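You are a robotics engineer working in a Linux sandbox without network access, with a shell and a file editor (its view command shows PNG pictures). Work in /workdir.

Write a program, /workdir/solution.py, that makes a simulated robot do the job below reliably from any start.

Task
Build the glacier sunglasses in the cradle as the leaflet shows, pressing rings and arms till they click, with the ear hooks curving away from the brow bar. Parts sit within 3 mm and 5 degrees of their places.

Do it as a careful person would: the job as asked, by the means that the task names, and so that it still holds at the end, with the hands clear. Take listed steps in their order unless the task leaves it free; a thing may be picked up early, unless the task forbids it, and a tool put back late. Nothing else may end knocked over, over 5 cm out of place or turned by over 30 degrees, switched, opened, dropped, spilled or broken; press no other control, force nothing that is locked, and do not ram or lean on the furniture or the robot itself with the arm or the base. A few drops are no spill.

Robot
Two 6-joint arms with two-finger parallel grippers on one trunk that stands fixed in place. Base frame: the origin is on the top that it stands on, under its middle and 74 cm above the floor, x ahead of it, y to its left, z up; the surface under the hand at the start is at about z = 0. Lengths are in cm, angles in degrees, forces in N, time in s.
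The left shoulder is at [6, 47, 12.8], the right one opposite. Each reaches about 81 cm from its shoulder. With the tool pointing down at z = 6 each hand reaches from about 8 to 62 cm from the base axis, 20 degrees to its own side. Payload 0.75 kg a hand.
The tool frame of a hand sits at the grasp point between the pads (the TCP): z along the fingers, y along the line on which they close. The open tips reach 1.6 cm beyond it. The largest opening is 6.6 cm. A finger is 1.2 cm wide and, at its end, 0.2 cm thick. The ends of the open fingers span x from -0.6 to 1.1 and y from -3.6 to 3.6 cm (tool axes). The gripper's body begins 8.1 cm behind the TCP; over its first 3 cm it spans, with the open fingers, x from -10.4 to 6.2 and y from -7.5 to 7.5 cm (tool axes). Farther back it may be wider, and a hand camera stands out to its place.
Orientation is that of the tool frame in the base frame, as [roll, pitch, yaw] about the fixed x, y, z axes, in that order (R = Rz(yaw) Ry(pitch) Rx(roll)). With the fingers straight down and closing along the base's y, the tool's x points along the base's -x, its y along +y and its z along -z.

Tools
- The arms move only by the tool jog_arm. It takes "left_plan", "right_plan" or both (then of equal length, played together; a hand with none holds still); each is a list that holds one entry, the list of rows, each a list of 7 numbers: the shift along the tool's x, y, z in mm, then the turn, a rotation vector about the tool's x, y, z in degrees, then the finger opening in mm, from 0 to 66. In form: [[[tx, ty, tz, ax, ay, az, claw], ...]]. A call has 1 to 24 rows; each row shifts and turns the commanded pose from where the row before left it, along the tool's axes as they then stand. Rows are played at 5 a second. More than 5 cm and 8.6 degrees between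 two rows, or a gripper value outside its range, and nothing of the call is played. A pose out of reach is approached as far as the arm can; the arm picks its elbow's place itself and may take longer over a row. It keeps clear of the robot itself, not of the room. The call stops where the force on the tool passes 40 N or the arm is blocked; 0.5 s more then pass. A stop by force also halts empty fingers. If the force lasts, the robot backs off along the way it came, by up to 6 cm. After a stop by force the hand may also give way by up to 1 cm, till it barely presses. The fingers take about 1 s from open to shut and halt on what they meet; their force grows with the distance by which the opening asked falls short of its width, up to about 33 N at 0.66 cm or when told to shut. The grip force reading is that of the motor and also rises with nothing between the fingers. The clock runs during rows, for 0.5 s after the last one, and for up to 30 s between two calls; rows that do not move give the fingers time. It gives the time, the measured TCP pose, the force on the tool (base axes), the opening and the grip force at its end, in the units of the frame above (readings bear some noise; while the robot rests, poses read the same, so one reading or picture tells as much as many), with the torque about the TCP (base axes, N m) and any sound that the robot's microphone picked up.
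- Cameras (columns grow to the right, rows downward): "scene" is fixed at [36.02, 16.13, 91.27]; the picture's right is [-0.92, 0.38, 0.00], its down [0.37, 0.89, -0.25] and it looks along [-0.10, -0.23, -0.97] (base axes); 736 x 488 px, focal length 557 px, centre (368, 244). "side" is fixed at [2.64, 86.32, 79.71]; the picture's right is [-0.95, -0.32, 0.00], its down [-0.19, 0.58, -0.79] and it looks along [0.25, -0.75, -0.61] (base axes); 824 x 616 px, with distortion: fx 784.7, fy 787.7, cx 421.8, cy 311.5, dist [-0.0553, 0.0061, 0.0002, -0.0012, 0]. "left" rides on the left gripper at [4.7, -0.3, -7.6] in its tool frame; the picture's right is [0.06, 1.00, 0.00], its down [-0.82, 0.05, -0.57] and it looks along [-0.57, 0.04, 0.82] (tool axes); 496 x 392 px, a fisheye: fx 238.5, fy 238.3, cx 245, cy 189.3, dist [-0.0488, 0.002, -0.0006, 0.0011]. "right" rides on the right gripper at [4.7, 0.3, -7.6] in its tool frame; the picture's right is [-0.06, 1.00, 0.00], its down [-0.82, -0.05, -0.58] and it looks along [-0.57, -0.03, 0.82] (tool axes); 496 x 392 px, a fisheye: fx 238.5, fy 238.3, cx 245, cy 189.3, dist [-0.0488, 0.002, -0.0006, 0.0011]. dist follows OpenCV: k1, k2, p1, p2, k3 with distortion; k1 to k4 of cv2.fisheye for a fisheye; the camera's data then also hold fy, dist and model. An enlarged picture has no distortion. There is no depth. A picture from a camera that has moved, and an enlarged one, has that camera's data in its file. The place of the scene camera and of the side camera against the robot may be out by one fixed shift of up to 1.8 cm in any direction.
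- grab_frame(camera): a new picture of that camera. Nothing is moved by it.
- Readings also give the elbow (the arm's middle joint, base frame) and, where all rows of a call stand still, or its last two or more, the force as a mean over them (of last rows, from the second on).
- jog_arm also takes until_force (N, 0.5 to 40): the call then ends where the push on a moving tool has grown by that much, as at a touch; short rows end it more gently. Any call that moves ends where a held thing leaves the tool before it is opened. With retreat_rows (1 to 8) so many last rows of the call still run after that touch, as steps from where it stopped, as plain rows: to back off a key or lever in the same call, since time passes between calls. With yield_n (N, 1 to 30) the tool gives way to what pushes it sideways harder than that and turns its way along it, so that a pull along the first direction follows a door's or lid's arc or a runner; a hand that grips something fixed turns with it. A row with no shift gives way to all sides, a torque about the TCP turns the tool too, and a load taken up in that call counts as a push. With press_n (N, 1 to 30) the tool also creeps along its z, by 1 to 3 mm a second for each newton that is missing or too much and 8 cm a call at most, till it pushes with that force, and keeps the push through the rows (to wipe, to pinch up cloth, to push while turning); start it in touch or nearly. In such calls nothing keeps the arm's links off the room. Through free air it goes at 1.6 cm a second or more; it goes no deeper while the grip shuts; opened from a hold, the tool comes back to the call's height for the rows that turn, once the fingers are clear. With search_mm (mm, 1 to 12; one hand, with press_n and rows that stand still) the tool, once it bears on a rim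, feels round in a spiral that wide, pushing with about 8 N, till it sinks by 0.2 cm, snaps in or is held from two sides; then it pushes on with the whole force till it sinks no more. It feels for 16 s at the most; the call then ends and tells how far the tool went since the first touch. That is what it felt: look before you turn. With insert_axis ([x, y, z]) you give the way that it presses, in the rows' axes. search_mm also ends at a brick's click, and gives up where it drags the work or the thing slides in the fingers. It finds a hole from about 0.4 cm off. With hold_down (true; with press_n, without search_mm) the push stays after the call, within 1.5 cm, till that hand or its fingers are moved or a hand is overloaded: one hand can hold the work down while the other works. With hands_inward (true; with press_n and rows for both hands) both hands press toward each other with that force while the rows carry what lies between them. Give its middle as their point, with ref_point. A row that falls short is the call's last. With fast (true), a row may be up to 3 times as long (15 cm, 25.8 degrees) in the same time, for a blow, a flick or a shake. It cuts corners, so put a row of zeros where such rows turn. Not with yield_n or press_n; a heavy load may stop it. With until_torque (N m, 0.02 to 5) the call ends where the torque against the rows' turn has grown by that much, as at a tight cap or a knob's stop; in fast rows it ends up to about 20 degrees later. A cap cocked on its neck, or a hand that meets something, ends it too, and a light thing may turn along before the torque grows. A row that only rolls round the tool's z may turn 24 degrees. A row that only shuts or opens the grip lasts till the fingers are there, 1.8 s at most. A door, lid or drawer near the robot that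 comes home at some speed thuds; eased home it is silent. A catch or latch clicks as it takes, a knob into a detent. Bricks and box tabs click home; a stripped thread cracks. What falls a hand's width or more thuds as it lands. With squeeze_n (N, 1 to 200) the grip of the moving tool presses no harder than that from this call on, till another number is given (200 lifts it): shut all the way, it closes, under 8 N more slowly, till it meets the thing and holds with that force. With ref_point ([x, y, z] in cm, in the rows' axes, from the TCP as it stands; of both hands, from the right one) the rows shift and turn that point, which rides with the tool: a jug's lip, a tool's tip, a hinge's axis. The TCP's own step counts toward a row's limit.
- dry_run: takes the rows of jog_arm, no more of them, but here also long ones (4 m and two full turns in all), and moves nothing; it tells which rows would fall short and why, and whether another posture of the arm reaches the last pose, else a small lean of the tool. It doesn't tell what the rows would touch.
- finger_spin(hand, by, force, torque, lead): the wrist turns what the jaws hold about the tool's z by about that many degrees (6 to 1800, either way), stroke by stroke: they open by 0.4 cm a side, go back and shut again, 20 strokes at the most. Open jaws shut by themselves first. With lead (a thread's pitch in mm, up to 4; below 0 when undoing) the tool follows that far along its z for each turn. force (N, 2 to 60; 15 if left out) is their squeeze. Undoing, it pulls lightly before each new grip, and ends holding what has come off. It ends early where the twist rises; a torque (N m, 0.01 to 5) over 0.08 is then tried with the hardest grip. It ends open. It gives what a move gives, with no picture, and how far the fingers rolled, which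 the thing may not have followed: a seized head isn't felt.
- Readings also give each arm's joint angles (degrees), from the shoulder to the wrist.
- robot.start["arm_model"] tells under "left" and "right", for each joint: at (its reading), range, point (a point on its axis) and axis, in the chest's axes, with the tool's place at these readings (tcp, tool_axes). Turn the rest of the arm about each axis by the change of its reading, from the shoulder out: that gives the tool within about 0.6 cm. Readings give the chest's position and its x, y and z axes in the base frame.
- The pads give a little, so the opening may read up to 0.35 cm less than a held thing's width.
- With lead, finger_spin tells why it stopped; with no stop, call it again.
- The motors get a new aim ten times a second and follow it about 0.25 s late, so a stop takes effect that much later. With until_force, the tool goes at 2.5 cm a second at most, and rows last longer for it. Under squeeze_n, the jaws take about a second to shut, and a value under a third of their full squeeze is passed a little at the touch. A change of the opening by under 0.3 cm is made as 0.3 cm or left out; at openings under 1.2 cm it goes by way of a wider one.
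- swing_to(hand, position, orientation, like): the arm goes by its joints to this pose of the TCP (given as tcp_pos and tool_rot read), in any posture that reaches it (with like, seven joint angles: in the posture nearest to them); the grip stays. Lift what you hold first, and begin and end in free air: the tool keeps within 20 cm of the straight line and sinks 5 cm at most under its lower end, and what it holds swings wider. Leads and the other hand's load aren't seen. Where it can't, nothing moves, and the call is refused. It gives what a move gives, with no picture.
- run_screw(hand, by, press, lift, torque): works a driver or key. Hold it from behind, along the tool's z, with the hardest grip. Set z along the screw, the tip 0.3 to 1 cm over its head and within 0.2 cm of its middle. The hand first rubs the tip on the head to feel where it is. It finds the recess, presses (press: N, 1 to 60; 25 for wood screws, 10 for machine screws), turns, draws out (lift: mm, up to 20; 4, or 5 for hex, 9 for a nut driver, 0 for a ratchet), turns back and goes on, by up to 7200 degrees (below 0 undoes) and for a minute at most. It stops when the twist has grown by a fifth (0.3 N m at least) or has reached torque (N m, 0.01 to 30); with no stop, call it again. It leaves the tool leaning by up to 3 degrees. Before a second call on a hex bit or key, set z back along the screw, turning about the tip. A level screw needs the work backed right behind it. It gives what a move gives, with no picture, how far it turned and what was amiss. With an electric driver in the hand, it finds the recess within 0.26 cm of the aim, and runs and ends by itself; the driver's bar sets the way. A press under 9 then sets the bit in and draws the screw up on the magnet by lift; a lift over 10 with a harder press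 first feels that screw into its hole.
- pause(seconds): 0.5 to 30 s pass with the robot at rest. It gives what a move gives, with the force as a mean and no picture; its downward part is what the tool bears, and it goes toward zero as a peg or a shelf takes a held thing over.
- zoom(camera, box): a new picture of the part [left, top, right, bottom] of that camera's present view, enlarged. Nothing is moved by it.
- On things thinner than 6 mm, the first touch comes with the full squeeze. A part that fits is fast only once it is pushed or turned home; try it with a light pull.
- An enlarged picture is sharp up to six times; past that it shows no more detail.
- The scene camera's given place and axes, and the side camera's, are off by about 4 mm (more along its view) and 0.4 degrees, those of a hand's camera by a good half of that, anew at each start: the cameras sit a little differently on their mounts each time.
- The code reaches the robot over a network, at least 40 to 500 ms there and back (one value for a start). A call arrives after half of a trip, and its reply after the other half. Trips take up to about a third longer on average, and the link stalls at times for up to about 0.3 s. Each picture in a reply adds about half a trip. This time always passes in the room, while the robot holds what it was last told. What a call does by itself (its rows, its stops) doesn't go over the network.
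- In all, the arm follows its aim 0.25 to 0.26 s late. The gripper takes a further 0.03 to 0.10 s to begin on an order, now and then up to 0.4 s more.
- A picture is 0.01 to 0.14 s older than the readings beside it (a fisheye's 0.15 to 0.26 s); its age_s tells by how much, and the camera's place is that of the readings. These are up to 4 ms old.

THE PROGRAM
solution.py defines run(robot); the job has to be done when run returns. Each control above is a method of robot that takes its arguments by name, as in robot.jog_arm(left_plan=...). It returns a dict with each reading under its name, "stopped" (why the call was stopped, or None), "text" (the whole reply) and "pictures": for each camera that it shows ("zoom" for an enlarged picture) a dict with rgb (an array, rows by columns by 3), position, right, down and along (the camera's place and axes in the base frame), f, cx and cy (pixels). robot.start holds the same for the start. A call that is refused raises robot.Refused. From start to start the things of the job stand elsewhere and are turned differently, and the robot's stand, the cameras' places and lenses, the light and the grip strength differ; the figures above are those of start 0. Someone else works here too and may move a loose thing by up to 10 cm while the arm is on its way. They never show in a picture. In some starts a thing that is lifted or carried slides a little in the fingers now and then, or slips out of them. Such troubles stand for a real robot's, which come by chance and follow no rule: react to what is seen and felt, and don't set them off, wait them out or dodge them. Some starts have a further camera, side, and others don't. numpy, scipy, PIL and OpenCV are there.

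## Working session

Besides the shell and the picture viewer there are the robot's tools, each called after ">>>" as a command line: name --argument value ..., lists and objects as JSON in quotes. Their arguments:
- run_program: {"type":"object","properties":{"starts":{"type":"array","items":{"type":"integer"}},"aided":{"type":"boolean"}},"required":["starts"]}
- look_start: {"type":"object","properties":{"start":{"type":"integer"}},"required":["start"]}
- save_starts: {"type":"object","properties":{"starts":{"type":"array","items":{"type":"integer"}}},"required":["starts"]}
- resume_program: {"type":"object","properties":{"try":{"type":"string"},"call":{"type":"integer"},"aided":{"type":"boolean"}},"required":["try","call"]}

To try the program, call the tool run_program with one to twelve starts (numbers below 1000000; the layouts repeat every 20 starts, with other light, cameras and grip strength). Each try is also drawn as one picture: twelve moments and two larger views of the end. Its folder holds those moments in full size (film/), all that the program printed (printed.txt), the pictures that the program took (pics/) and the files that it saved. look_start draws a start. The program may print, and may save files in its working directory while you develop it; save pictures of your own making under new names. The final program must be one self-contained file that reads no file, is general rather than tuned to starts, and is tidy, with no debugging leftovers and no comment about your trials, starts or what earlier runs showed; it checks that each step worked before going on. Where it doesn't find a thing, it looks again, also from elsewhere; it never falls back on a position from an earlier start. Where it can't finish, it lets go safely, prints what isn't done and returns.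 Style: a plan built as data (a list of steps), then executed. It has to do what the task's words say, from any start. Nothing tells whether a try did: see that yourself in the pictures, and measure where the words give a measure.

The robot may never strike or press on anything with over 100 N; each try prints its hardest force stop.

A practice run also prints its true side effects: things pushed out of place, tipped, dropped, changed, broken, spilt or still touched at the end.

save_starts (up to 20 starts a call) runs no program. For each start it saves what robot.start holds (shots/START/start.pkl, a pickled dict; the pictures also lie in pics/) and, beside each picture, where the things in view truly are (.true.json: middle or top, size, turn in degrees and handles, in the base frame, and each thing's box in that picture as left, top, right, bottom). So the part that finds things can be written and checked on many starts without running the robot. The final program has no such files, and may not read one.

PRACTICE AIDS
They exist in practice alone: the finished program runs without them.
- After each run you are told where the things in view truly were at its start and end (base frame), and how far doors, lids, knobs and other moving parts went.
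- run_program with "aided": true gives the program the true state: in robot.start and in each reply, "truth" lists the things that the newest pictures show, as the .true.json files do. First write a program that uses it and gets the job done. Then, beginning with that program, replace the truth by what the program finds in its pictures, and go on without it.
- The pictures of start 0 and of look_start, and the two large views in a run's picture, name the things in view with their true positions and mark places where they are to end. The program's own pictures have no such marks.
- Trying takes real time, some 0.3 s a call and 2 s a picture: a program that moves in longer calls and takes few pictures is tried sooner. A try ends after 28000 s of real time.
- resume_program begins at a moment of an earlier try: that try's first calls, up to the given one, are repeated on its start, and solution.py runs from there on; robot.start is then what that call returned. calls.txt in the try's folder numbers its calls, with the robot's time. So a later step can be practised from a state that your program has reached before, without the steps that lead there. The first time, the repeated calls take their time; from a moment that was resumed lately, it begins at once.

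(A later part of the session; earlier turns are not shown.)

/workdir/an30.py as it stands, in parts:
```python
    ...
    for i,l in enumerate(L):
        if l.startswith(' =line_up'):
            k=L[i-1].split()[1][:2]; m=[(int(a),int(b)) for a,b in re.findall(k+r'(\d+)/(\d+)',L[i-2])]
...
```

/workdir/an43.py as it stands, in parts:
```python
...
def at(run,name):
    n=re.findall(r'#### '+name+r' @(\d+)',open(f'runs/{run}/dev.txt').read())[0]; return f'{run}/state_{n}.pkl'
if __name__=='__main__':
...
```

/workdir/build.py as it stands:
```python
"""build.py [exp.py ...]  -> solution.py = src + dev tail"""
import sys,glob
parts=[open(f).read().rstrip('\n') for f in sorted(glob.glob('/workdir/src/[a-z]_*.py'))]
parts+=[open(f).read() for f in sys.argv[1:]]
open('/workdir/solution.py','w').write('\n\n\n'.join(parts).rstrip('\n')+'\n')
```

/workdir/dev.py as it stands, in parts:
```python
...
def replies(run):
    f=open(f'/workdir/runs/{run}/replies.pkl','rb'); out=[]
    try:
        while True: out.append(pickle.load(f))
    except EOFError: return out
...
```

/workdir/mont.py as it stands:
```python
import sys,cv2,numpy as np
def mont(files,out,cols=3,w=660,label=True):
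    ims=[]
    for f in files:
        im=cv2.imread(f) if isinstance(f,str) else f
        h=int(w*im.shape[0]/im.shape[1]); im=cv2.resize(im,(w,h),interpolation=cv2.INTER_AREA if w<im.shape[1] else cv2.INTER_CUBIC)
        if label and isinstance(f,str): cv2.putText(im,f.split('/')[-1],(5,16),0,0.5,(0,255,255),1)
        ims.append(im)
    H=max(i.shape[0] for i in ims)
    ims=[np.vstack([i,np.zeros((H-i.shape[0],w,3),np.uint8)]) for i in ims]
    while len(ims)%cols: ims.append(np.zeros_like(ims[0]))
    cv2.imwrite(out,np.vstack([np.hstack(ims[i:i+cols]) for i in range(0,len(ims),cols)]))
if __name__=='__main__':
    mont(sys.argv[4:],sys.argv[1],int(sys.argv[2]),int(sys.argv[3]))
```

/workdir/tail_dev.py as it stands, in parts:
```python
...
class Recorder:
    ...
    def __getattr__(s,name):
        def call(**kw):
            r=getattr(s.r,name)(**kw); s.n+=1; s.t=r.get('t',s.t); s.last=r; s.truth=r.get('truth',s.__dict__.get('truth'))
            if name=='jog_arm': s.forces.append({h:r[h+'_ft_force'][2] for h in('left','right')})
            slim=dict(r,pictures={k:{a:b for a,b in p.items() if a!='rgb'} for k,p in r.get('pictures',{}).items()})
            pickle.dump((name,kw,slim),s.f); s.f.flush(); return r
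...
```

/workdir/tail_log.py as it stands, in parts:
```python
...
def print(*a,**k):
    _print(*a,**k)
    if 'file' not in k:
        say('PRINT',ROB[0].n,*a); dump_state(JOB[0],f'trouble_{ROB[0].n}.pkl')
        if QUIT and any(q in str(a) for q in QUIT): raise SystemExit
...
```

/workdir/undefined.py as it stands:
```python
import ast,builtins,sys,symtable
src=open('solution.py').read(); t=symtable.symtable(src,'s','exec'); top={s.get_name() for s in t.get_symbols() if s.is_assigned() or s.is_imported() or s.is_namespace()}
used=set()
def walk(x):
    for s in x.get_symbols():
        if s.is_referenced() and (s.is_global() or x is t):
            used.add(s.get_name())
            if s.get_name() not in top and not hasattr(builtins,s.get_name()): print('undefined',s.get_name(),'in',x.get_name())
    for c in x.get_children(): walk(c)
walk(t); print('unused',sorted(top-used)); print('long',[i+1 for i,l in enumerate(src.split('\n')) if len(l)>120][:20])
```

```bash
cd /workdir && cat cfg.py && python build.py && python undefined.py; cp -r src src_025 && python build.py tail_dev.py tail_log.py cfg.py; wc -l solution.py
```

```text
TMAX=7000
unused ['ARM_NIPS', 'HOOK_NIPS', 'run']
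long []
2478 solution.py
```

>>> run_program --starts '[112,113,114,115,116,117,118,119,121,127,129,131]' --aided false

```text
start 112: the program ran to its end; ended at 2343 s after 1251 calls; force stops 0; side effects: none; picture: runs/025_start112/film.png
truly, at the start (base frame, cm): glacier frame middle [41.5, 16.2, 2.1], turned -90.0 degrees; dark lens middle [31.0, 21.2, 1.9], turned -90.0 degrees; side shield middle [45.4, -9.5, 2.1], turned -128.0 degrees; ear hook middle [41.1, -20.3, 3.7], turned -90.0 degrees; dark lens middle [31.0, 12.2, 1.9], turned -90.0 degrees; side shield middle [39.8, -12.2, 2.1], turned -117.0 degrees; ear hook middle [41.1, -24.8, 3.7], turned -90.0 degrees; lens ring middle [31.0, -13.8, 1.9], turned -90.0 degrees; temple arm middle [42.7, 2.8, 6.4], turned -90.0 degrees; lens ring middle [31.0, -22.8, 1.9], turned -90.0 degrees; temple arm middle [42.7, -3.2, 6.4], turned -90.0 degrees; frame cradle middle [33.0, -0.3, 1.9], turned -90.0 degrees; small parts board middle [35.5, -0.3, 1.7], turned -90.0 degrees; glacier sunglasses leaflet middle [59.4, -4.4, 13.3], turned -92.0 degrees
truly, at the end (base frame, cm): glacier frame middle [32.7, -0.2, 3.2], turned -90.0 degrees; dark lens middle [32.7, -3.8, 2.9], turned -85.0 degrees; side shield middle [33.6, 6.8, 5.3], turned -89.0 degrees; ear hook middle [32.5, -7.3, 14.8], turned -91.0 degrees; dark lens middle [32.8, 3.4, 2.9], turned -92.0 degrees; side shield middle [33.5, -7.3, 5.3], turned 89.0 degrees; ear hook middle [32.6, 6.9, 14.8], turned -91.0 degrees; lens ring middle [32.8, 3.4, 3.3], turned -91.0 degrees; temple arm middle [33.6, 6.8, 8.8], turned -90.0 degrees; lens ring middle [32.7, -3.8, 3.3], turned -85.0 degrees; temple arm middle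 [33.5, -7.3, 8.8], turned -91.0 degrees; frame cradle middle [32.7, -0.3, 1.9], turned -90.0 degrees; orange cloth middle [35.7, -57.7, 2.0], its own corners [[30.0, -52.7, 0.1], [26.6, -59.2, 0.8], [45.3, -60.8, 0.1], [40.5, -48.5, 0.1]], 23% lying open; purple t-shirt middle [38.2, 58.3, 4.8], its own corners (two of the hem, then the upper outer ends) [[37.4, 67.7, 0.8], [40.1, 57.3, 0.6], [25.3, 66.4, 1.6], [44.2, 65.3, 0.5]], the middle of its top edge [35.0, 47.3, 0.9], 12% lying open; small parts board middle [35.2, -0.4, 1.7], turned -90.0 degrees; laundry tray middle [36.0, 57.5, 2.5], turned -180.0 degrees
left lens: the lens does not go straight down
right lens: the lens slipped out of the left hand
The sunglasses are built.

start 113: the program ran to its end; ended at 2385 s after 1326 calls; force stops 0; side effects: none; picture: runs/025_start113/film.png
truly, at the start (base frame, cm): glacier frame middle [39.6, 19.1, 2.0], turned -162.0 degrees; dark lens middle [31.0, 21.2, 1.9], turned -90.0 degrees; side shield middle [42.9, -8.6, 2.1], turned -99.0 degrees; ear hook middle [41.1, -20.3, 3.7], turned -90.0 degrees; dark lens middle [31.0, 12.2, 1.9], turned -90.0 degrees; side shield middle [47.5, -15.6, 0.5], turned -97.0 degrees; ear hook middle [41.1, -24.8, 3.7], turned -90.0 degrees; lens ring middle [31.0, -13.8, 1.9], turned -90.0 degrees; temple arm middle [42.7, 2.8, 6.4], turned -90.0 degrees; lens ring middle [31.0, -22.8, 1.9], turned -90.0 degrees; temple arm middle [42.7, -3.2, 6.4], turned -90.0 degrees; frame cradle middle [33.0, -0.3, 1.9], turned -90.0 degrees; small parts board middle [35.5, -0.3, 1.7], turned -90.0 degrees; glacier sunglasses leaflet middle [59.5, 1.1, 13.3], turned -88.0 degrees
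truly, at the end (base frame, cm): glacier frame middle [32.7, -0.4, 3.2], turned -90.0 degrees; dark lens middle [32.7, -4.0, 2.9], turned -78.0 degrees; side shield middle [33.5, 6.6, 5.3], turned -89.0 degrees; ear hook middle [32.6, -7.5, 14.9], turned -90.0 degrees; dark lens middle [32.7, 3.2, 2.9], turned -93.0 degrees; side shield middle [33.5, -7.4, 5.3], turned -90.0 degrees; ear hook middle [32.5, 6.6, 14.8], turned -90.0 degrees; lens ring middle [32.7, 3.2, 3.3], turned -91.0 degrees; temple arm middle [33.5, 6.6, 8.8], turned -89.0 degrees; lens ring middle [32.7, -4.0, 3.3], turned -91.0 degrees; temple arm middle [33.5, -7.5, 8.8], turned -90.0 degrees; orange cloth middle [35.7, -57.7, 2.0], its own corners [[30.0, -52.7, 0.1], [26.6, -59.2, 0.8], [45.3, -60.8, 0.1], [40.5, -48.5, 0.1]], 23% lying open; frame cradle middle [32.7, -0.4, 1.9], turned -90.0 degrees; purple t-shirt middle [38.2, 58.3, 4.8], its own corners (two of the hem, then the upper outer ends) [[37.4, 67.7, 0.8], [40.1, 57.3, 0.6], [25.3, 66.4, 1.6], [44.2, 65.3, 0.5]], the middle of its top edge [35.0, 47.3, 0.9], 12% lying open; small parts board middle [35.2, -0.5, 1.7], turned -90.0 degrees; laundry tray middle [36.0, 57.5, 2.5], turned -180.0 degrees
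left lens: the lens does not go straight down
right lens: the lens slipped out of the left hand
right shield: the shield is not in its place
The sunglasses are built.

start 114: the program ran to its end; ended at 1934 s after 1149 calls; force stops 0; side effects: none; picture: runs/025_start114/film.png
truly, at the start (base frame, cm): glacier frame middle [41.6, 18.9, 2.1], turned 113.0 degrees; dark lens middle [31.0, 21.2, 1.9], turned -90.0 degrees; side shield middle [41.5, -10.3, 2.1], turned -90.0 degrees; ear hook middle [41.1, -20.3, 3.7], turned -90.0 degrees; dark lens middle [31.0, 12.2, 1.9], turned -90.0 degrees; side shield middle [41.5, -15.3, 2.1], turned -90.0 degrees; ear hook middle [41.1, -24.8, 3.7], turned -90.0 degrees; lens ring middle [31.0, -13.8, 1.9], turned -90.0 degrees; temple arm middle [42.7, 2.8, 6.4], turned -90.0 degrees; lens ring middle [31.0, -22.8, 1.9], turned -90.0 degrees; temple arm middle [42.7, -3.2, 6.4], turned -90.0 degrees; frame cradle middle [33.0, -0.3, 1.9], turned -90.0 degrees; small parts board middle [35.5, -0.3, 1.7], turned -90.0 degrees; glacier sunglasses leaflet middle [59.6, 5.1, 13.3], turned -93.0 degrees
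truly, at the end (base frame, cm): glacier frame middle [32.7, -0.3, 3.2], turned -91.0 degrees; dark lens middle [32.8, 3.3, 2.9], turned -89.0 degrees; side shield middle [33.7, 6.7, 5.3], turned -90.0 degrees; ear hook middle [32.5, -7.3, 14.8], turned -91.0 degrees; dark lens middle [32.7, -3.8, 2.9], turned -95.0 degrees; side shield middle [33.5, -7.3, 5.3], turned -91.0 degrees; ear hook middle [32.6, 6.8, 14.8], turned -90.0 degrees; lens ring middle [32.8, 3.3, 3.3], turned -92.0 degrees; temple arm middle [33.6, 6.8, 8.8], turned -90.0 degrees; lens ring middle [32.7, -3.9, 3.3], turned -92.0 degrees; temple arm middle [33.4, -7.3, 8.8], turned -91.0 degrees; frame cradle middle [32.7, -0.3, 1.9], turned -91.0 degrees; orange cloth middle [35.7, -57.7, 2.0], its own corners [[30.0, -52.7, 0.1], [26.6, -59.2, 0.8], [45.3, -60.8, 0.1], [40.5, -48.5, 0.1]], 23% lying open; purple t-shirt middle [38.2, 58.3, 4.8], its own corners (two of the hem, then the upper outer ends) [[37.4, 67.7, 0.8], [40.1, 57.3, 0.6], [25.3, 66.4, 1.6], [44.2, 65.3, 0.5]], the middle of its top edge [35.0, 47.3, 0.9], 12% lying open; small parts board middle [35.1, -0.4, 1.7], turned -91.0 degrees; laundry tray middle [36.0, 57.5, 2.5], turned -180.0 degrees
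left lens: the lens is not in its place
The sunglasses are built.

start 115: the program ran to its end; ended at 2362 s after 1321 calls; force stops 0; side effects: none; picture: runs/025_start115/film.png
truly, at the start (base frame, cm): glacier frame middle [41.5, 16.2, 2.1], turned -90.0 degrees; dark lens middle [31.0, 21.2, 1.9], turned -90.0 degrees; side shield middle [42.7, -7.5, 2.1], turned 178.0 degrees; ear hook middle [41.1, -20.3, 3.7], turned -90.0 degrees; dark lens middle [31.0, 12.2, 1.9], turned -90.0 degrees; side shield middle [44.2, -15.7, 2.1], turned 143.0 degrees; ear hook middle [41.1, -24.8, 3.7], turned -90.0 degrees; lens ring middle [31.0, -13.8, 1.9], turned -90.0 degrees; temple arm middle [42.7, 2.8, 6.4], turned -90.0 degrees; lens ring middle [31.0, -22.8, 1.9], turned -90.0 degrees; temple arm middle [42.7, -3.2, 6.4], turned -90.0 degrees; frame cradle middle [33.0, -0.3, 1.9], turned -90.0 degrees; small parts board middle [35.5, -0.3, 1.7], turned -90.0 degrees; glacier sunglasses leaflet middle [58.8, -2.3, 13.3], turned -86.0 degrees
truly, at the end (base frame, cm): glacier frame middle [32.6, -0.6, 3.2], turned -89.0 degrees; dark lens middle [32.8, -4.2, 2.9], turned -89.0 degrees; side shield middle [33.4, 6.4, 5.3], turned -88.0 degrees; ear hook middle [32.6, -7.7, 14.8], turned -89.0 degrees; dark lens middle [32.6, 3.0, 2.9], turned -98.0 degrees; side shield middle [33.6, -7.7, 5.3], turned 90.0 degrees; ear hook middle [32.3, 6.4, 14.8], turned -88.0 degrees; lens ring middle [32.6, 3.0, 3.3], turned -92.0 degrees; temple arm middle [33.3, 6.4, 8.8], turned -88.0 degrees; lens ring middle [32.7, -4.2, 3.3], turned -91.0 degrees; temple arm middle [33.6, -7.7, 8.8], turned -89.0 degrees; frame cradle middle [32.7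, -0.6, 1.9], turned -91.0 degrees; orange cloth middle [35.6, -57.7, 2.0], its own corners [[30.0, -52.7, 0.1], [26.5, -59.2, 0.8], [45.3, -60.9, 0.1], [40.4, -48.5, 0.1]], 23% lying open; purple t-shirt middle [38.3, 58.3, 4.8], its own corners (two of the hem, then the upper outer ends) [[37.4, 67.7, 0.8], [40.1, 57.3, 0.6], [25.3, 66.4, 1.6], [44.2, 65.2, 0.5]], the middle of its top edge [35.0, 47.3, 0.9], 12% lying open; small parts board middle [35.1, -0.7, 1.7], turned -91.0 degrees; laundry tray middle [36.0, 57.5, 2.5], turned 180.0 degrees
left lens: the lens is not in its place
left ring: the ring does not go straight down
left shield: the shield is not in its place
left hook: the hook is not in its place
left hook: the hook is not in its place
The sunglasses are built.

start 116: the program ran to its end; ended at 2030 s after 1099 calls; force stops 0; side effects: none; picture: runs/025_start116/film.png
truly, at the start (base frame, cm): glacier frame middle [40.3, 23.4, 2.1], turned 61.0 degrees; dark lens middle [31.0, 26.2, 1.9], turned -90.0 degrees; side shield middle [45.4, -2.3, 2.1], turned -155.0 degrees; ear hook middle [41.1, -15.3, 3.7], turned -90.0 degrees; dark lens middle [31.0, 17.2, 1.9], turned -90.0 degrees; side shield middle [43.1, -9.6, 2.1], turned 100.0 degrees; ear hook middle [41.1, -19.8, 3.7], turned -90.0 degrees; lens ring middle [31.0, -8.8, 1.9], turned -90.0 degrees; temple arm middle [42.7, 7.8, 6.4], turned -90.0 degrees; lens ring middle [31.0, -17.8, 1.9], turned -90.0 degrees; temple arm middle [42.7, 1.8, 6.4], turned -90.0 degrees; frame cradle middle [33.0, 4.7, 1.9], turned -90.0 degrees; small parts board middle [35.5, 4.7, 1.7], turned -90.0 degrees; glacier sunglasses leaflet middle [59.2, 7.9, 13.3],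 turned -90.0 degrees
truly, at the end (base frame, cm): glacier frame middle [32.6, 4.5, 3.2], turned -89.0 degrees; dark lens middle [32.7, 0.9, 2.9], turned -94.0 degrees; side shield middle [33.4, 11.5, 5.3], turned -89.0 degrees; ear hook middle [32.6, -2.6, 14.8], turned -89.0 degrees; dark lens middle [32.6, 8.1, 2.9], turned -97.0 degrees; side shield middle [33.6, -2.5, 5.3], turned 90.0 degrees; ear hook middle [32.4, 11.5, 14.8], turned -89.0 degrees; lens ring middle [32.6, 8.1, 3.3], turned -89.0 degrees; temple arm middle [33.3, 11.6, 8.8], turned -89.0 degrees; lens ring middle [32.7, 0.9, 3.3], turned -93.0 degrees; temple arm middle [33.5, -2.5, 8.8], turned -89.0 degrees; frame cradle middle [32.7, 4.6, 1.9], turned -90.0 degrees; purple t-shirt middle [38.3, 63.3, 4.8], its own corners (two of the hem, then the upper outer ends) [[37.4, 72.7, 0.8], [40.1, 62.3, 0.6], [25.3, 71.4, 1.6], [44.2, 70.2, 0.5]], the middle of its top edge [35.0, 52.3, 0.9], 12% lying open; orange cloth middle [35.6, -52.7, 2.0], its own corners [[30.0, -47.7, 0.1], [26.5, -54.2, 0.8], [45.3, -55.9, 0.1], [40.4, -43.5, 0.1]], 23% lying open; small parts board middle [35.2, 4.6, 1.7], turned -90.0 degrees; laundry tray middle [36.0, 62.5, 2.5], turned 180.0 degrees
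The sunglasses are built.

start 117: the program ran to its end; ended at 2449 s after 1232 calls; force stops 0; side effects: none; picture: runs/025_start117/film.png
truly, at the start (base frame, cm): glacier frame middle [39.2, 24.3, 2.1], turned -167.0 degrees; dark lens middle [31.0, 26.2, 1.9], turned -90.0 degrees; side shield middle [43.2, 5.1, 2.1], turned -99.0 degrees; ear hook middle [41.1, -15.3, 3.7], turned -90.0 degrees; dark lens middle [31.0, 17.2, 1.9], turned -90.0 degrees; side shield middle [41.5, -10.3, 2.1], turned -90.0 degrees; ear hook middle [41.1, -19.8, 3.7], turned -90.0 degrees; lens ring middle [31.0, -8.8, 1.9], turned -90.0 degrees; temple arm middle [42.7, 7.8, 6.4], turned -90.0 degrees; lens ring middle [31.0, -17.8, 1.9], turned -90.0 degrees; temple arm middle [42.7, 1.8, 6.4], turned -90.0 degrees; frame cradle middle [33.0, 4.7, 1.9], turned -90.0 degrees; small parts board middle [35.5, 4.7, 1.7], turned -90.0 degrees; glacier sunglasses leaflet middle [58.5, 4.7, 13.3], turned -90.0 degrees
truly, at the end (base frame, cm): glacier frame middle [32.6, 4.3, 3.2], turned -89.0 degrees; dark lens middle [32.5, 7.8, 2.9], turned -91.0 degrees; side shield middle [33.2, 11.3, 5.3], turned -88.0 degrees; ear hook middle [32.5, -2.8, 14.8], turned -89.0 degrees; dark lens middle [32.6, 0.7, 2.9], turned -97.0 degrees; side shield middle [33.4, -2.7, 5.3], turned -88.0 degrees; ear hook middle [32.3, 11.3, 14.8], turned -88.0 degrees; lens ring middle [32.5, 7.9, 3.3], turned -87.0 degrees; temple arm middle [33.3, 11.3, 8.8], turned -88.0 degrees; lens ring middle [32.6, 0.7, 3.3], turned -88.0 degrees; temple arm middle [33.5, -2.8, 8.8], turned -90.0 degrees; frame cradle middle [32.6, 4.4, 1.9], turned -90.0 degrees; orange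 cloth middle [35.6, -52.7, 2.0], its own corners [[30.0, -47.7, 0.1], [26.5, -54.2, 0.8], [45.3, -55.9, 0.1], [40.4, -43.5, 0.1]], 23% lying open; purple t-shirt middle [38.3, 63.3, 4.8], its own corners (two of the hem, then the upper outer ends) [[37.4, 72.7, 0.8], [40.1, 62.3, 0.6], [25.3, 71.4, 1.6], [44.2, 70.2, 0.5]], the middle of its top edge [35.0, 52.3, 0.9], 12% lying open; small parts board middle [35.1, 4.4, 1.7], turned -90.0 degrees; laundry tray middle [36.0, 62.5, 2.5], turned 180.0 degrees
left hook: the fingers do not come round the hook
The sunglasses are built.

start 118: the program ran to its end; ended at 2358 s after 1239 calls; force stops 0; side effects: none; picture: runs/025_start118/film.png
truly, at the start (base frame, cm): glacier frame middle [41.5, 11.2, 2.1], turned -90.0 degrees; dark lens middle [31.0, 16.2, 1.9], turned -90.0 degrees; side shield middle [47.4, -13.3, 0.6], turned 117.0 degrees; ear hook middle [41.1, -25.3, 3.7], turned -90.0 degrees; dark lens middle [31.0, 7.2, 1.9], turned -90.0 degrees; side shield middle [40.4, -13.0, 2.1], turned -177.0 degrees; ear hook middle [41.1, -29.8, 3.7], turned -90.0 degrees; lens ring middle [31.0, -18.8, 1.9], turned -90.0 degrees; temple arm middle [42.7, -2.2, 6.4], turned -90.0 degrees; lens ring middle [31.0, -27.8, 1.9], turned -90.0 degrees; temple arm middle [42.7, -8.2, 6.4], turned -90.0 degrees; frame cradle middle [33.0, -5.3, 1.9], turned -90.0 degrees; small parts board middle [35.5, -5.3, 1.7], turned -90.0 degrees; glacier sunglasses leaflet middle [59.2, -1.2, 13.3], turned -92.0 degrees
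truly, at the end (base frame, cm): glacier frame middle [32.7, -5.3, 3.2], turned -91.0 degrees; dark lens middle [32.7, -8.9, 2.9], turned -94.0 degrees; side shield middle [33.4, -12.4, 5.3], turned 88.0 degrees; ear hook middle [32.6, 1.8, 14.8], turned -91.0 degrees; dark lens middle [32.7, -1.7, 2.9], turned -90.0 degrees; side shield middle [33.7, 1.7, 5.3], turned 90.0 degrees; ear hook middle [32.5, -12.3, 14.9], turned -90.0 degrees; lens ring middle [32.6, -8.9, 3.3], turned -92.0 degrees; temple arm middle [33.4, -12.4, 8.8], turned -92.0 degrees; lens ring middle [32.8, -1.7, 3.3], turned -92.0 degrees; temple arm middle [33.6, 1.7, 8.8], turned -91.0 degrees; frame cradle middle [32.7, -5.4, 1.9], turned -91.0 degrees; orange cloth middle [35.7, -62.7, 2.0], its own corners [[30.0, -57.7, 0.1], [26.6, -64.2, 0.8], [45.3, -65.8, 0.1], [40.5, -53.5, 0.1]], 23% lying open; purple t-shirt middle [38.2, 53.3, 4.8], its own corners (two of the hem, then the upper outer ends) [[37.4, 62.7, 0.8], [40.1, 52.3, 0.6], [25.3, 61.4, 1.6], [44.2, 60.3, 0.5]], the middle of its top edge [35.0, 42.3, 0.9], 12% lying open; small parts board middle [35.1, -5.6, 1.7], turned -91.0 degrees; laundry tray middle [36.0, 52.5, 2.5], turned -180.0 degrees
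The sunglasses are built.

start 119: the program ran to its end; ended at 2637 s after 1342 calls; force stops 0; side effects: none; picture: runs/025_start119/film.png
truly, at the start (base frame, cm): glacier frame middle [38.9, 21.4, 1.9], turned 109.0 degrees; dark lens middle [31.0, 21.2, 1.9], turned -90.0 degrees; side shield middle [47.5, -0.9, 0.5], turned 2.0 degrees; ear hook middle [41.1, -20.3, 3.7], turned -90.0 degrees; dark lens middle [31.0, 12.2, 1.9], turned -90.0 degrees; side shield middle [44.9, 8.7, 2.1], turned 78.0 degrees; ear hook middle [41.1, -24.8, 3.7], turned -90.0 degrees; lens ring middle [31.0, -13.8, 1.9], turned -90.0 degrees; temple arm middle [42.7, 2.8, 6.4], turned -90.0 degrees; lens ring middle [31.0, -22.8, 1.9], turned -90.0 degrees; temple arm middle [42.7, -3.2, 6.4], turned -90.0 degrees; frame cradle middle [33.0, -0.3, 1.9], turned -90.0 degrees; small parts board middle [35.5, -0.3, 1.7], turned -90.0 degrees; glacier sunglasses leaflet middle [59.0, -4.7, 13.3], turned -89.0 degrees
truly, at the end (base frame, cm): glacier frame middle [32.7, -0.3, 3.2], turned -90.0 degrees; dark lens middle [32.8, 3.3, 2.9], turned -92.0 degrees; side shield middle [33.6, -7.4, 5.3], turned -91.0 degrees; ear hook middle [32.5, -7.4, 14.8], turned -91.0 degrees; dark lens middle [32.7, -4.0, 2.9], turned -92.0 degrees; side shield middle [33.6, 6.7, 5.3], turned 92.0 degrees; ear hook middle [32.6, 6.7, 14.8], turned -90.0 degrees; lens ring middle [32.8, 3.3, 3.3], turned -92.0 degrees; temple arm middle [33.6, 6.7, 8.8], turned -90.0 degrees; lens ring middle [32.7, -3.9, 3.3], turned -93.0 degrees; temple arm middle [33.5, -7.4, 8.8], turned -91.0 degrees; frame cradle middle [32.7, -0.3, 1.9], turned -91.0 degrees; orange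 cloth middle [35.7, -57.7, 2.0], its own corners [[30.0, -52.7, 0.1], [26.6, -59.2, 0.8], [45.3, -60.8, 0.1], [40.5, -48.5, 0.1]], 23% lying open; purple t-shirt middle [38.2, 58.3, 4.8], its own corners (two of the hem, then the upper outer ends) [[37.4, 67.7, 0.8], [40.1, 57.3, 0.6], [25.3, 66.4, 1.6], [44.2, 65.3, 0.5]], the middle of its top edge [35.0, 47.3, 0.9], 12% lying open; small parts board middle [35.1, -0.4, 1.7], turned -90.0 degrees; laundry tray middle [36.0, 57.5, 2.5], turned -180.0 degrees
left lens: the lens does not go straight down
right lens: the lens is not in its place
right ring: the ring does not go straight down
The sunglasses are built.

start 121: the program ran to its end; ended at 2525 s after 1364 calls; force stops 0; side effects: none; picture: runs/025_start121/film.png
truly, at the start (base frame, cm): glacier frame middle [39.2, 21.7, 2.2], turned -34.0 degrees; dark lens middle [31.0, 26.2, 1.9], turned -90.0 degrees; side shield middle [41.9, 3.8, 2.1], turned 92.0 degrees; ear hook middle [41.1, -15.3, 3.7], turned -90.0 degrees; dark lens middle [31.0, 17.2, 1.9], turned -90.0 degrees; side shield middle [41.5, -10.3, 2.1], turned -90.0 degrees; ear hook middle [41.1, -19.8, 3.7], turned -90.0 degrees; lens ring middle [31.0, -8.8, 1.9], turned -90.0 degrees; temple arm middle [42.7, 7.8, 6.4], turned -90.0 degrees; lens ring middle [31.0, -17.8, 1.9], turned -90.0 degrees; temple arm middle [42.7, 1.8, 6.4], turned -90.0 degrees; frame cradle middle [33.0, 4.7, 1.9], turned -90.0 degrees; small parts board middle [35.5, 4.7, 1.7], turned -90.0 degrees; glacier sunglasses leaflet middle [59.6, 9.5, 13.3], turned -91.0 degrees
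truly, at the end (base frame, cm): glacier frame middle [32.6, 4.7, 3.2], turned -89.0 degrees; dark lens middle [32.6, 8.3, 2.9], turned -144.0 degrees; side shield middle [33.2, 11.7, 5.3], turned 91.0 degrees; ear hook middle [32.6, -2.4, 14.8], turned -88.0 degrees; dark lens middle [32.7, 1.0, 2.9], turned -89.0 degrees; side shield middle [33.6, -2.3, 5.3], turned -89.0 degrees; ear hook middle [32.3, 11.7, 14.8], turned -88.0 degrees; lens ring middle [32.5, 8.3, 3.3], turned -88.0 degrees; temple arm middle [33.2, 11.8, 8.8], turned -88.0 degrees; lens ring middle [32.7, 1.1, 3.3], turned -90.0 degrees; temple arm middle [33.5, -2.3, 8.8], turned -89.0 degrees; frame cradle middle [32.7, 4.7, 1.9], turned -90.0 degrees; orange cloth middle [35.6, -52.7, 2.0], its own corners [[30.0, -47.7, 0.1], [26.5, -54.2, 0.8], [45.3, -55.9, 0.1], [40.4, -43.5, 0.1]], 23% lying open; purple t-shirt middle [38.3, 63.3, 4.8], its own corners (two of the hem, then the upper outer ends) [[37.4, 72.7, 0.8], [40.1, 62.3, 0.6], [25.3, 71.4, 1.6], [44.2, 70.2, 0.5]], the middle of its top edge [35.0, 52.3, 0.9], 12% lying open; small parts board middle [35.1, 4.8, 1.7], turned -90.0 degrees; laundry tray middle [36.0, 62.5, 2.5], turned 180.0 degrees
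The sunglasses are built.

start 127: the program ran to its end; ended at 1992 s after 1142 calls; force stops 0; side effects: none; picture: runs/025_start127/film.png
truly, at the start (base frame, cm): glacier frame middle [38.5, 18.7, 2.1], turned -56.0 degrees; dark lens middle [31.0, 21.2, 1.9], turned -90.0 degrees; side shield middle [47.5, -12.5, 0.6], turned 60.0 degrees; ear hook middle [41.1, -20.3, 3.7], turned -90.0 degrees; dark lens middle [31.0, 12.2, 1.9], turned -90.0 degrees; side shield middle [43.6, 5.5, 2.1], turned -105.0 degrees; ear hook middle [41.1, -24.8, 3.7], turned -90.0 degrees; lens ring middle [31.0, -13.8, 1.9], turned -90.0 degrees; temple arm middle [42.7, 2.8, 6.4], turned -90.0 degrees; lens ring middle [31.0, -22.8, 1.9], turned -90.0 degrees; temple arm middle [42.7, -3.2, 6.4], turned -90.0 degrees; frame cradle middle [33.0, -0.3, 1.9], turned -90.0 degrees; small parts board middle [35.5, -0.3, 1.7], turned -90.0 degrees; glacier sunglasses leaflet middle [59.5, -0.9, 13.3], turned -92.0 degrees
truly, at the end (base frame, cm): glacier frame middle [32.7, -0.3, 3.2], turned -89.0 degrees; dark lens middle [32.7, -3.9, 2.9], turned -92.0 degrees; side shield middle [33.6, -7.4, 5.3], turned 90.0 degrees; ear hook middle [32.5, -7.4, 14.8], turned -90.0 degrees; dark lens middle [32.6, 3.3, 2.9], turned -92.0 degrees; side shield middle [33.4, 6.7, 5.3], turned -89.0 degrees; ear hook middle [32.4, 6.7, 14.8], turned -89.0 degrees; lens ring middle [32.6, 3.3, 3.3], turned -98.0 degrees; temple arm middle [33.4, 6.7, 8.8], turned -89.0 degrees; lens ring middle [32.7, -3.9, 3.3], turned -91.0 degrees; temple arm middle [33.5, -7.4, 8.8], turned -90.0 degrees; frame cradle middle [32.7, -0.3, 1.9], turned -90.0 degrees; orange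 cloth middle [35.7, -57.7, 2.0], its own corners [[30.0, -52.7, 0.1], [26.6, -59.2, 0.8], [45.3, -60.8, 0.1], [40.5, -48.5, 0.1]], 23% lying open; purple t-shirt middle [38.2, 58.3, 4.8], its own corners (two of the hem, then the upper outer ends) [[37.4, 67.7, 0.8], [40.1, 57.3, 0.6], [25.3, 66.4, 1.6], [44.2, 65.3, 0.5]], the middle of its top edge [35.0, 47.3, 0.9], 12% lying open; small parts board middle [35.1, -0.4, 1.7], turned -90.0 degrees; laundry tray middle [36.0, 57.5, 2.5], turned -180.0 degrees
The sunglasses are built.

start 129: the program ran to its end; ended at 2221 s after 1218 calls; force stops 0; side effects: none; picture: runs/025_start129/film.png
truly, at the start (base frame, cm): glacier frame middle [41.5, 21.2, 2.1], turned -90.0 degrees; dark lens middle [31.0, 26.2, 1.9], turned -90.0 degrees; side shield middle [41.5, -5.3, 2.1], turned -90.0 degrees; ear hook middle [41.1, -15.3, 3.7], turned -90.0 degrees; dark lens middle [31.0, 17.2, 1.9], turned -90.0 degrees; side shield middle [41.2, -2.5, 2.1], turned 98.0 degrees; ear hook middle [41.1, -19.8, 3.7], turned -90.0 degrees; lens ring middle [31.0, -8.8, 1.9], turned -90.0 degrees; temple arm middle [42.7, 7.8, 6.4], turned -90.0 degrees; lens ring middle [31.0, -17.8, 1.9], turned -90.0 degrees; temple arm middle [42.7, 1.8, 6.4], turned -90.0 degrees; frame cradle middle [33.0, 4.7, 1.9], turned -90.0 degrees; small parts board middle [35.5, 4.7, 1.7], turned -90.0 degrees; glacier sunglasses leaflet middle [59.0, 1.2, 13.3], turned -88.0 degrees
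truly, at the end (base frame, cm): glacier frame middle [32.8, 4.2, 3.2], turned -89.0 degrees; dark lens middle [32.7, 7.8, 2.9], turned -103.0 degrees; side shield middle [33.7, -2.9, 5.3], turned -88.0 degrees; ear hook middle [32.7, -2.9, 14.8], turned -90.0 degrees; dark lens middle [32.8, 0.6, 2.9], turned -90.0 degrees; side shield middle [33.4, 11.2, 5.3], turned 92.0 degrees; ear hook middle [32.4, 11.2, 14.8], turned -88.0 degrees; lens ring middle [32.7, 7.8, 3.3], turned -78.0 degrees; temple arm middle [33.4, 11.3, 8.8], turned -88.0 degrees; lens ring middle [32.8, 0.6, 3.3], turned -87.0 degrees; temple arm middle [33.7, -2.8, 8.8], turned -89.0 degrees; frame cradle middle [32.8, 4.2, 1.9], turned -90.0 degrees; orange cloth middle [35.7, -52.7, 2.0], its own corners [[30.0, -47.7, 0.1], [26.6, -54.2, 0.8], [45.3, -55.8, 0.1], [40.5, -43.5, 0.1]], 23% lying open; purple t-shirt middle [38.2, 63.3, 4.8], its own corners (two of the hem, then the upper outer ends) [[37.4, 72.7, 0.8], [40.1, 62.3, 0.6], [25.3, 71.4, 1.6], [44.2, 70.3, 0.5]], the middle of its top edge [35.0, 52.3, 0.9], 12% lying open; small parts board middle [35.2, 4.4, 1.7], turned -90.0 degrees; laundry tray middle [36.0, 62.5, 2.5], turned -180.0 degrees
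left shield: the shield is not in its place
The sunglasses are built.

start 131: the program ran to its end; ended at 2281 s after 1214 calls; force stops 0; side effects: none; picture: runs/025_start131/film.png
truly, at the start (base frame, cm): glacier frame middle [42.4, 21.7, 1.9], turned -95.0 degrees; dark lens middle [31.0, 21.2, 1.9], turned -90.0 degrees; side shield middle [41.5, -10.3, 2.1], turned -90.0 degrees; ear hook middle [41.1, -20.3, 3.7], turned -90.0 degrees; dark lens middle [31.0, 12.2, 1.9], turned -90.0 degrees; side shield middle [48.1, -9.4, 0.5], turned -107.0 degrees; ear hook middle [41.1, -24.8, 3.7], turned -90.0 degrees; lens ring middle [31.0, -13.8, 1.9], turned -90.0 degrees; temple arm middle [42.7, 2.8, 6.4], turned -90.0 degrees; lens ring middle [31.0, -22.8, 1.9], turned -90.0 degrees; temple arm middle [42.7, -3.2, 6.4], turned -90.0 degrees; frame cradle middle [33.0, -0.3, 1.9], turned -90.0 degrees; small parts board middle [35.5, -0.3, 1.7], turned -90.0 degrees; glacier sunglasses leaflet middle [59.4, -1.8, 13.3], turned -89.0 degrees
truly, at the end (base frame, cm): glacier frame middle [32.6, -0.3, 3.2], turned -91.0 degrees; dark lens middle [32.6, 3.3, 2.9], turned -90.0 degrees; side shield middle [33.4, 6.7, 5.3], turned -89.0 degrees; ear hook middle [32.3, -7.4, 14.8], turned -91.0 degrees; dark lens middle [32.5, -3.9, 2.9], turned -90.0 degrees; side shield middle [33.3, -7.3, 5.3], turned 88.0 degrees; ear hook middle [32.5, 6.7, 14.8], turned -91.0 degrees; lens ring middle [32.6, 3.3, 3.3], turned -92.0 degrees; temple arm middle [33.5, 6.7, 8.8], turned -91.0 degrees; lens ring middle [32.5, -3.9, 3.3], turned -93.0 degrees; temple arm middle [33.2, -7.4, 8.8], turned -91.0 degrees; frame cradle middle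 [32.6, -0.4, 1.9], turned -91.0 degrees; orange cloth middle [35.6, -57.7, 2.0], its own corners [[30.0, -52.7, 0.1], [26.5, -59.2, 0.8], [45.3, -60.9, 0.1], [40.4, -48.5, 0.1]], 23% lying open; purple t-shirt middle [38.3, 58.3, 4.8], its own corners (two of the hem, then the upper outer ends) [[37.4, 67.7, 0.8], [40.1, 57.3, 0.6], [25.3, 66.4, 1.6], [44.2, 65.2, 0.5]], the middle of its top edge [35.0, 47.3, 0.9], 12% lying open; small parts board middle [35.0, -0.5, 1.7], turned -91.0 degrees; laundry tray middle [36.0, 57.5, 2.5], turned 180.0 degrees
The sunglasses are built.
```

View /workdir/runs/025_start129/film.png

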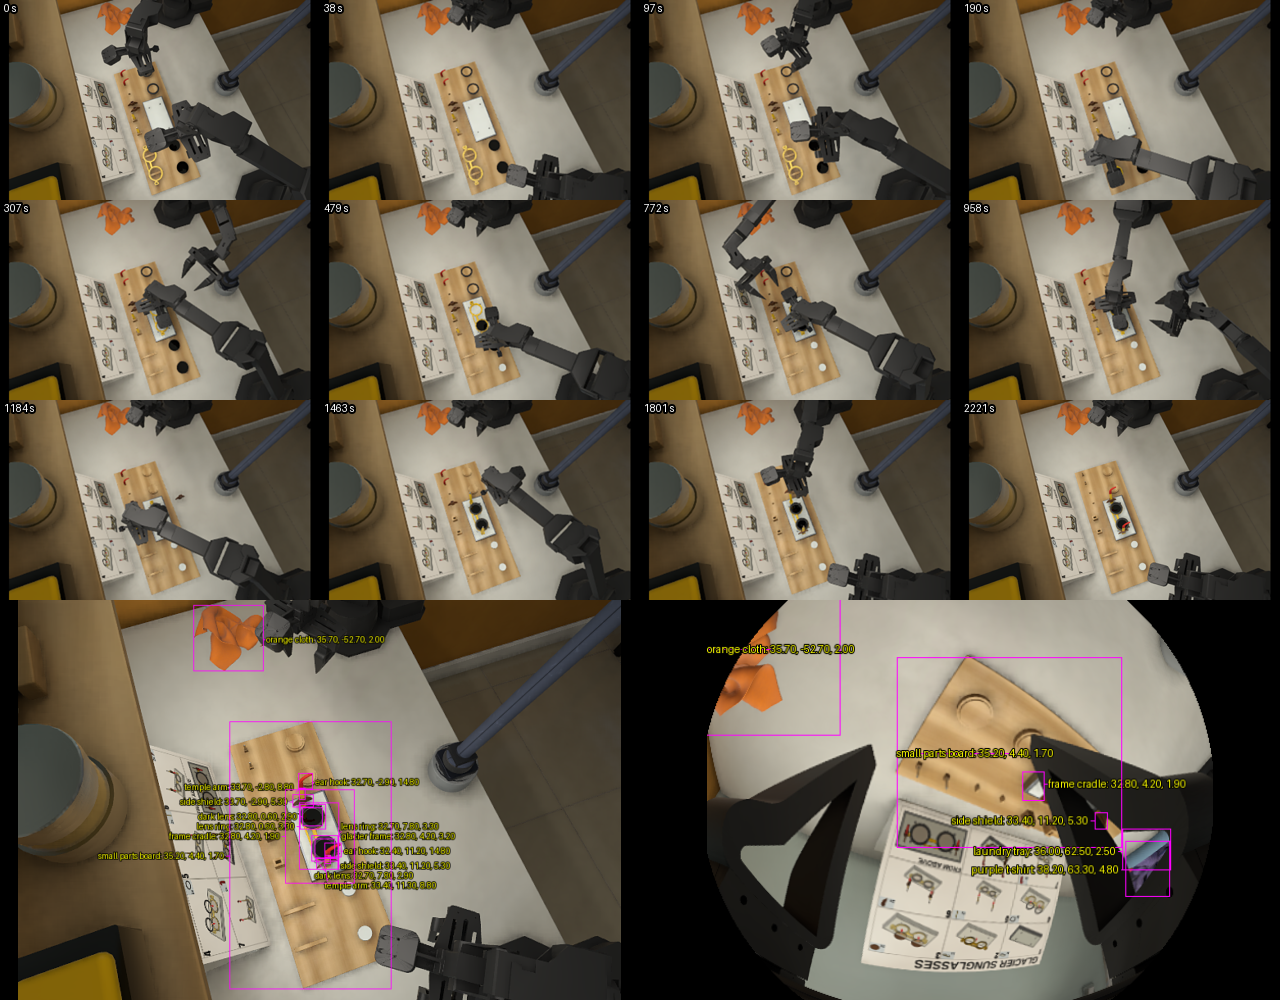

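```bash
cd /workdir && cat > an56.py <<'E'
from dev import *
import glob,os,sys,collections
for run in sorted(glob.glob('runs/'+sys.argv[1]+'_start*')):
    R=replies(os.path.basename(run)); rows=[]; c=collections.Counter(); mx=0
    for k,x in enumerate(R[1:]):
        t=x[2].get('text','')
        for m in re.findall(r'the (?:left|right) .*? leant on something, up to \d+',t): rows.append((k+1,m))
        if x[2].get('stopped'): rows.append((k+1,x[2]['stopped']))
        for m in re.findall(r'heard: ([^\n]*)',t): c[m]+=1
        for s in('left','right'):
            if s+'_ft_force' in x[2]: mx=max(mx,np.linalg.norm(x[2][s+'_ft_force']))
    print(run[5:],'maxF %.0f'%mx,dict(c),rows)
E
python an56.py 025; ls runs/025_start129; cat runs/025_start129/printed.txt
```

```text
025_start112 maxF 26 {'snap': 4} [(325, 'stopped in row 8 (left hand): the held thing left the tool; the commanded pose is now the measured one')]
025_start113 maxF 25 {'snap': 4} [(291, 'stopped in row 15 (left hand): the held thing left the tool; the commanded pose is now the measured one')]
025_start114 maxF 28 {'snap': 4} []
025_start115 maxF 26 {'snap': 4} []
025_start116 maxF 23 {'snap': 4} []
025_start117 maxF 24 {'snap': 4} []
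025_start118 maxF 24 {'snap': 4} []
025_start119 maxF 25 {'snap': 4} []
025_start121 maxF 23 {'snap': 4} []
025_start127 maxF 26 {'snap': 4} []
025_start129 maxF 24 {'snap': 4} []
025_start131 maxF 26 {'snap': 4} []
calls.txt
dev.txt
film
film.png
fits
pics
printed.txt
replies.pkl
solution.py
state_1039.pkl
state_1116.pkl
state_112.pkl
state_190.pkl
state_264.pkl
state_339.pkl
state_444.pkl
state_571.pkl
state_706.pkl
state_792.pkl
state_926.pkl
trouble_1218.pkl
trouble_909.pkl
left shield: the shield is not in its place
The sunglasses are built.
```

```bash
cd /workdir && cat > an57.py <<'E'
from dev import *
import glob,os,sys,collections
for run in sys.argv[1:]:
    R=replies(run); L=open(f'runs/{run}/dev.txt').read()
    marks=[(int(n),w) for w,n in re.findall(r'^\s*(=?[a-z_]+)@(\d+)',L,re.M) if w in('grip','=grip','=line_up','=press','let_go','=gauge','true_up')]+[(int(n),'#'+w) for w,n in re.findall(r'#### (.*) @(\d+)',L)]
    marks.sort(); last=None; out=[]
    for k,x in enumerate(R[1:]):
        for t in x[2].get('truth') or []:
            if t['name']=='frame cradle':
                c=np.array(t['centre'][:2])
                if last is not None and np.abs(c-last[1]).max()>.05:
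                    step=[w for n,w in marks if n<=k+1 and w[0]=='#'][-1:]
                    out.append(f"{step} {last[0]}-{k+1} {[w for n,w in marks if last[0]<=n<=k+1]} {(c-last[1]).round(1)}")
                last=k+1,c
    print(run,*out,sep='\n  ')
E
ls runs | grep "^021"; python an57.py $(ls runs | grep "^021_" | head -7)
```

```text
021_start41
021_start42
021_start44
021_start45
021_start49
021_start50
021_start52
021_start53
021_start54
021_start55
021_start56
021_start57
021_start41
  ['#left ring'] 587-588 [] [ 0.1 -0.1]
  ['#right ring'] 685-686 [] [0.  0.1]
  ['#left arm'] 715-716 ['=grip'] [-0.1  0. ]
  ['#left arm'] 716-717 [] [-0.1  0.1]
  ['#left arm'] 720-721 [] [0.1 0. ]
  ['#right arm'] 790-791 [] [-0.1  0.1]
  ['#right shield'] 1000-1001 [] [ 0.  -0.1]
  ['#right shield'] 1003-1004 [] [-0.1  0. ]
  ['#right shield'] 1004-1005 [] [ 0.  -0.1]
  ['#left hook'] 1108-1109 [] [0.1 0.1]
  ['#left hook'] 1111-1112 [] [-0.2 -0.1]
  ['#left hook'] 1113-1114 [] [0.1 0. ]
  ['#right hook'] 1189-1190 ['=grip'] [-0.1  0. ]
021_start42
  ['#frame'] 120-121 ['=grip'] [-0.1  0. ]
  ['#left lens'] 207-208 [] [-0.1 -0.1]
  ['#frame'] 294-295 [] [ 0.  -0.1]
  ['#left ring'] 760-761 [] [-0.1 -0.1]
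  ['#left ring'] 821-822 [] [0.  0.1]
  ['#left ring'] 823-824 [] [0.1 0. ]
  ['#left ring'] 824-825 [] [0.  0.1]
  ['#right ring'] 855-856 ['=grip'] [ 0.  -0.1]
  ['#right ring'] 856-857 [] [-0.1  0. ]
  ['#left arm'] 965-966 ['=grip'] [0.  0.1]
  ['#right arm'] 1048-1049 [] [-0.1 -0.1]
  ['#right arm'] 1106-1107 [] [0.  0.1]
  ['#right arm'] 1107-1108 [] [0.1 0. ]
  ['#left shield'] 1146-1147 ['=grip'] [-0.1  0. ]
  ['#left shield'] 1147-1148 [] [ 0.  -0.1]
  ['#left hook'] 1443-1444 ['=grip'] [-0.1  0. ]
  ['#left hook'] 1444-1445 [] [-0.1  0. ]
  ['#right hook'] 1519-1520 ['=grip'] [-0.1 -0.1]
021_start44
021_start45
  ['#left ring'] 333-334 [] [-0.1 -0.1]
  ['#left ring'] 397-398 [] [ 0.  -0.1]
  ['#left ring'] 431-432 [] [0.  0.1]
  ['#right ring'] 474-475 [] [-0.1 -0.1]
  ['#right ring'] 570-571 [] [0.  0.1]
  ['#left arm'] 603-604 [] [0.  0.1]
  ['#left arm'] 637-638 [] [ 0.  -0.1]
  ['#left hook'] 1038-1039 [] [0.1 0. ]
  ['#left hook'] 1041-1042 [] [-0.2  0. ]
  ['#left hook'] 1043-1044 [] [0.1 0. ]
  ['#right hook'] 1119-1120 [] [-0.1  0. ]
  ['#right hook'] 1122-1123 [] [0.1 0. ]
021_start49
  ['#left ring'] 489-490 [] [ 0.  -0.1]
  ['#right ring'] 517-518 ['=grip'] [0.1 0. ]
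  ['#right ring'] 518-519 ['=grip'] [-0.1  0. ]
  ['#right ring'] 519-520 [] [-0.1 -0.1]
  ['#right ring'] 582-583 [] [0.1 0. ]
  ['#right ring'] 585-586 [] [0.  0.1]
  ['#left arm'] 616-617 ['=grip'] [-0.1  0. ]
  ['#left arm'] 617-618 [] [0.  0.1]
  ['#left arm'] 659-660 [] [ 0.  -0.1]
  ['#right arm'] 708-709 [] [0.  0.1]
  ['#right arm'] 767-768 [] [ 0.  -0.1]
  ['#left hook'] 1091-1092 [] [-0.1  0. ]
  ['#right hook'] 1192-1193 ['=grip'] [-0.1  0. ]
  ['#right hook'] 1193-1194 [] [ 0.  -0.1]
021_start50
  ['#left ring'] 335-336 [] [-0.1 -0.1]
  ['#left ring'] 413-414 [] [0.1 0. ]
  ['#left ring'] 414-415 [] [0.  0.1]
  ['#right ring'] 447-448 ['=grip'] [-0.1 -0.1]
  ['#right ring'] 512-513 [] [0.  0.1]
  ['#right arm'] 624-625 ['=grip'] [ 0.  -0.1]
  ['#right arm'] 625-626 [] [-0.1  0. ]
  ['#right shield'] 945-946 [] [0.1 0. ]
  ['#left hook'] 981-982 [] [-0.2  0. ]
  ['#left hook'] 982-983 [] [0.1 0. ]
  ['#right hook'] 1086-1087 [] [-0.1  0. ]
021_start52
  ['#left ring'] 341-342 [] [-0.1 -0.1]
  ['#left ring'] 434-435 [] [ 0.  -0.1]
  ['#left ring'] 486-487 [] [0.  0.1]
  ['#left arm'] 623-624 [] [0.  0.1]
  ['#left arm'] 625-626 [] [-0.1  0. ]
  ['#left arm'] 626-627 [] [0.  0.1]
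  ['#left arm'] 672-673 [] [ 0.  -0.1]
  ['#right arm'] 714-715 ['=grip'] [ 0.  -0.1]
  ['#left hook'] 1074-1075 [] [-0.2 -0.1]
  ['#left hook'] 1075-1076 [] [0.1 0.1]
  ['#left hook'] 1076-1077 [] [0.1 0. ]
  ['#right hook'] 1161-1162 ['=grip'] [-0.1  0. ]
  ['#right hook'] 1162-1163 [] [-0.1 -0.1]
  ['#right hook'] 1165-1166 [] [0.1 0. ]
```

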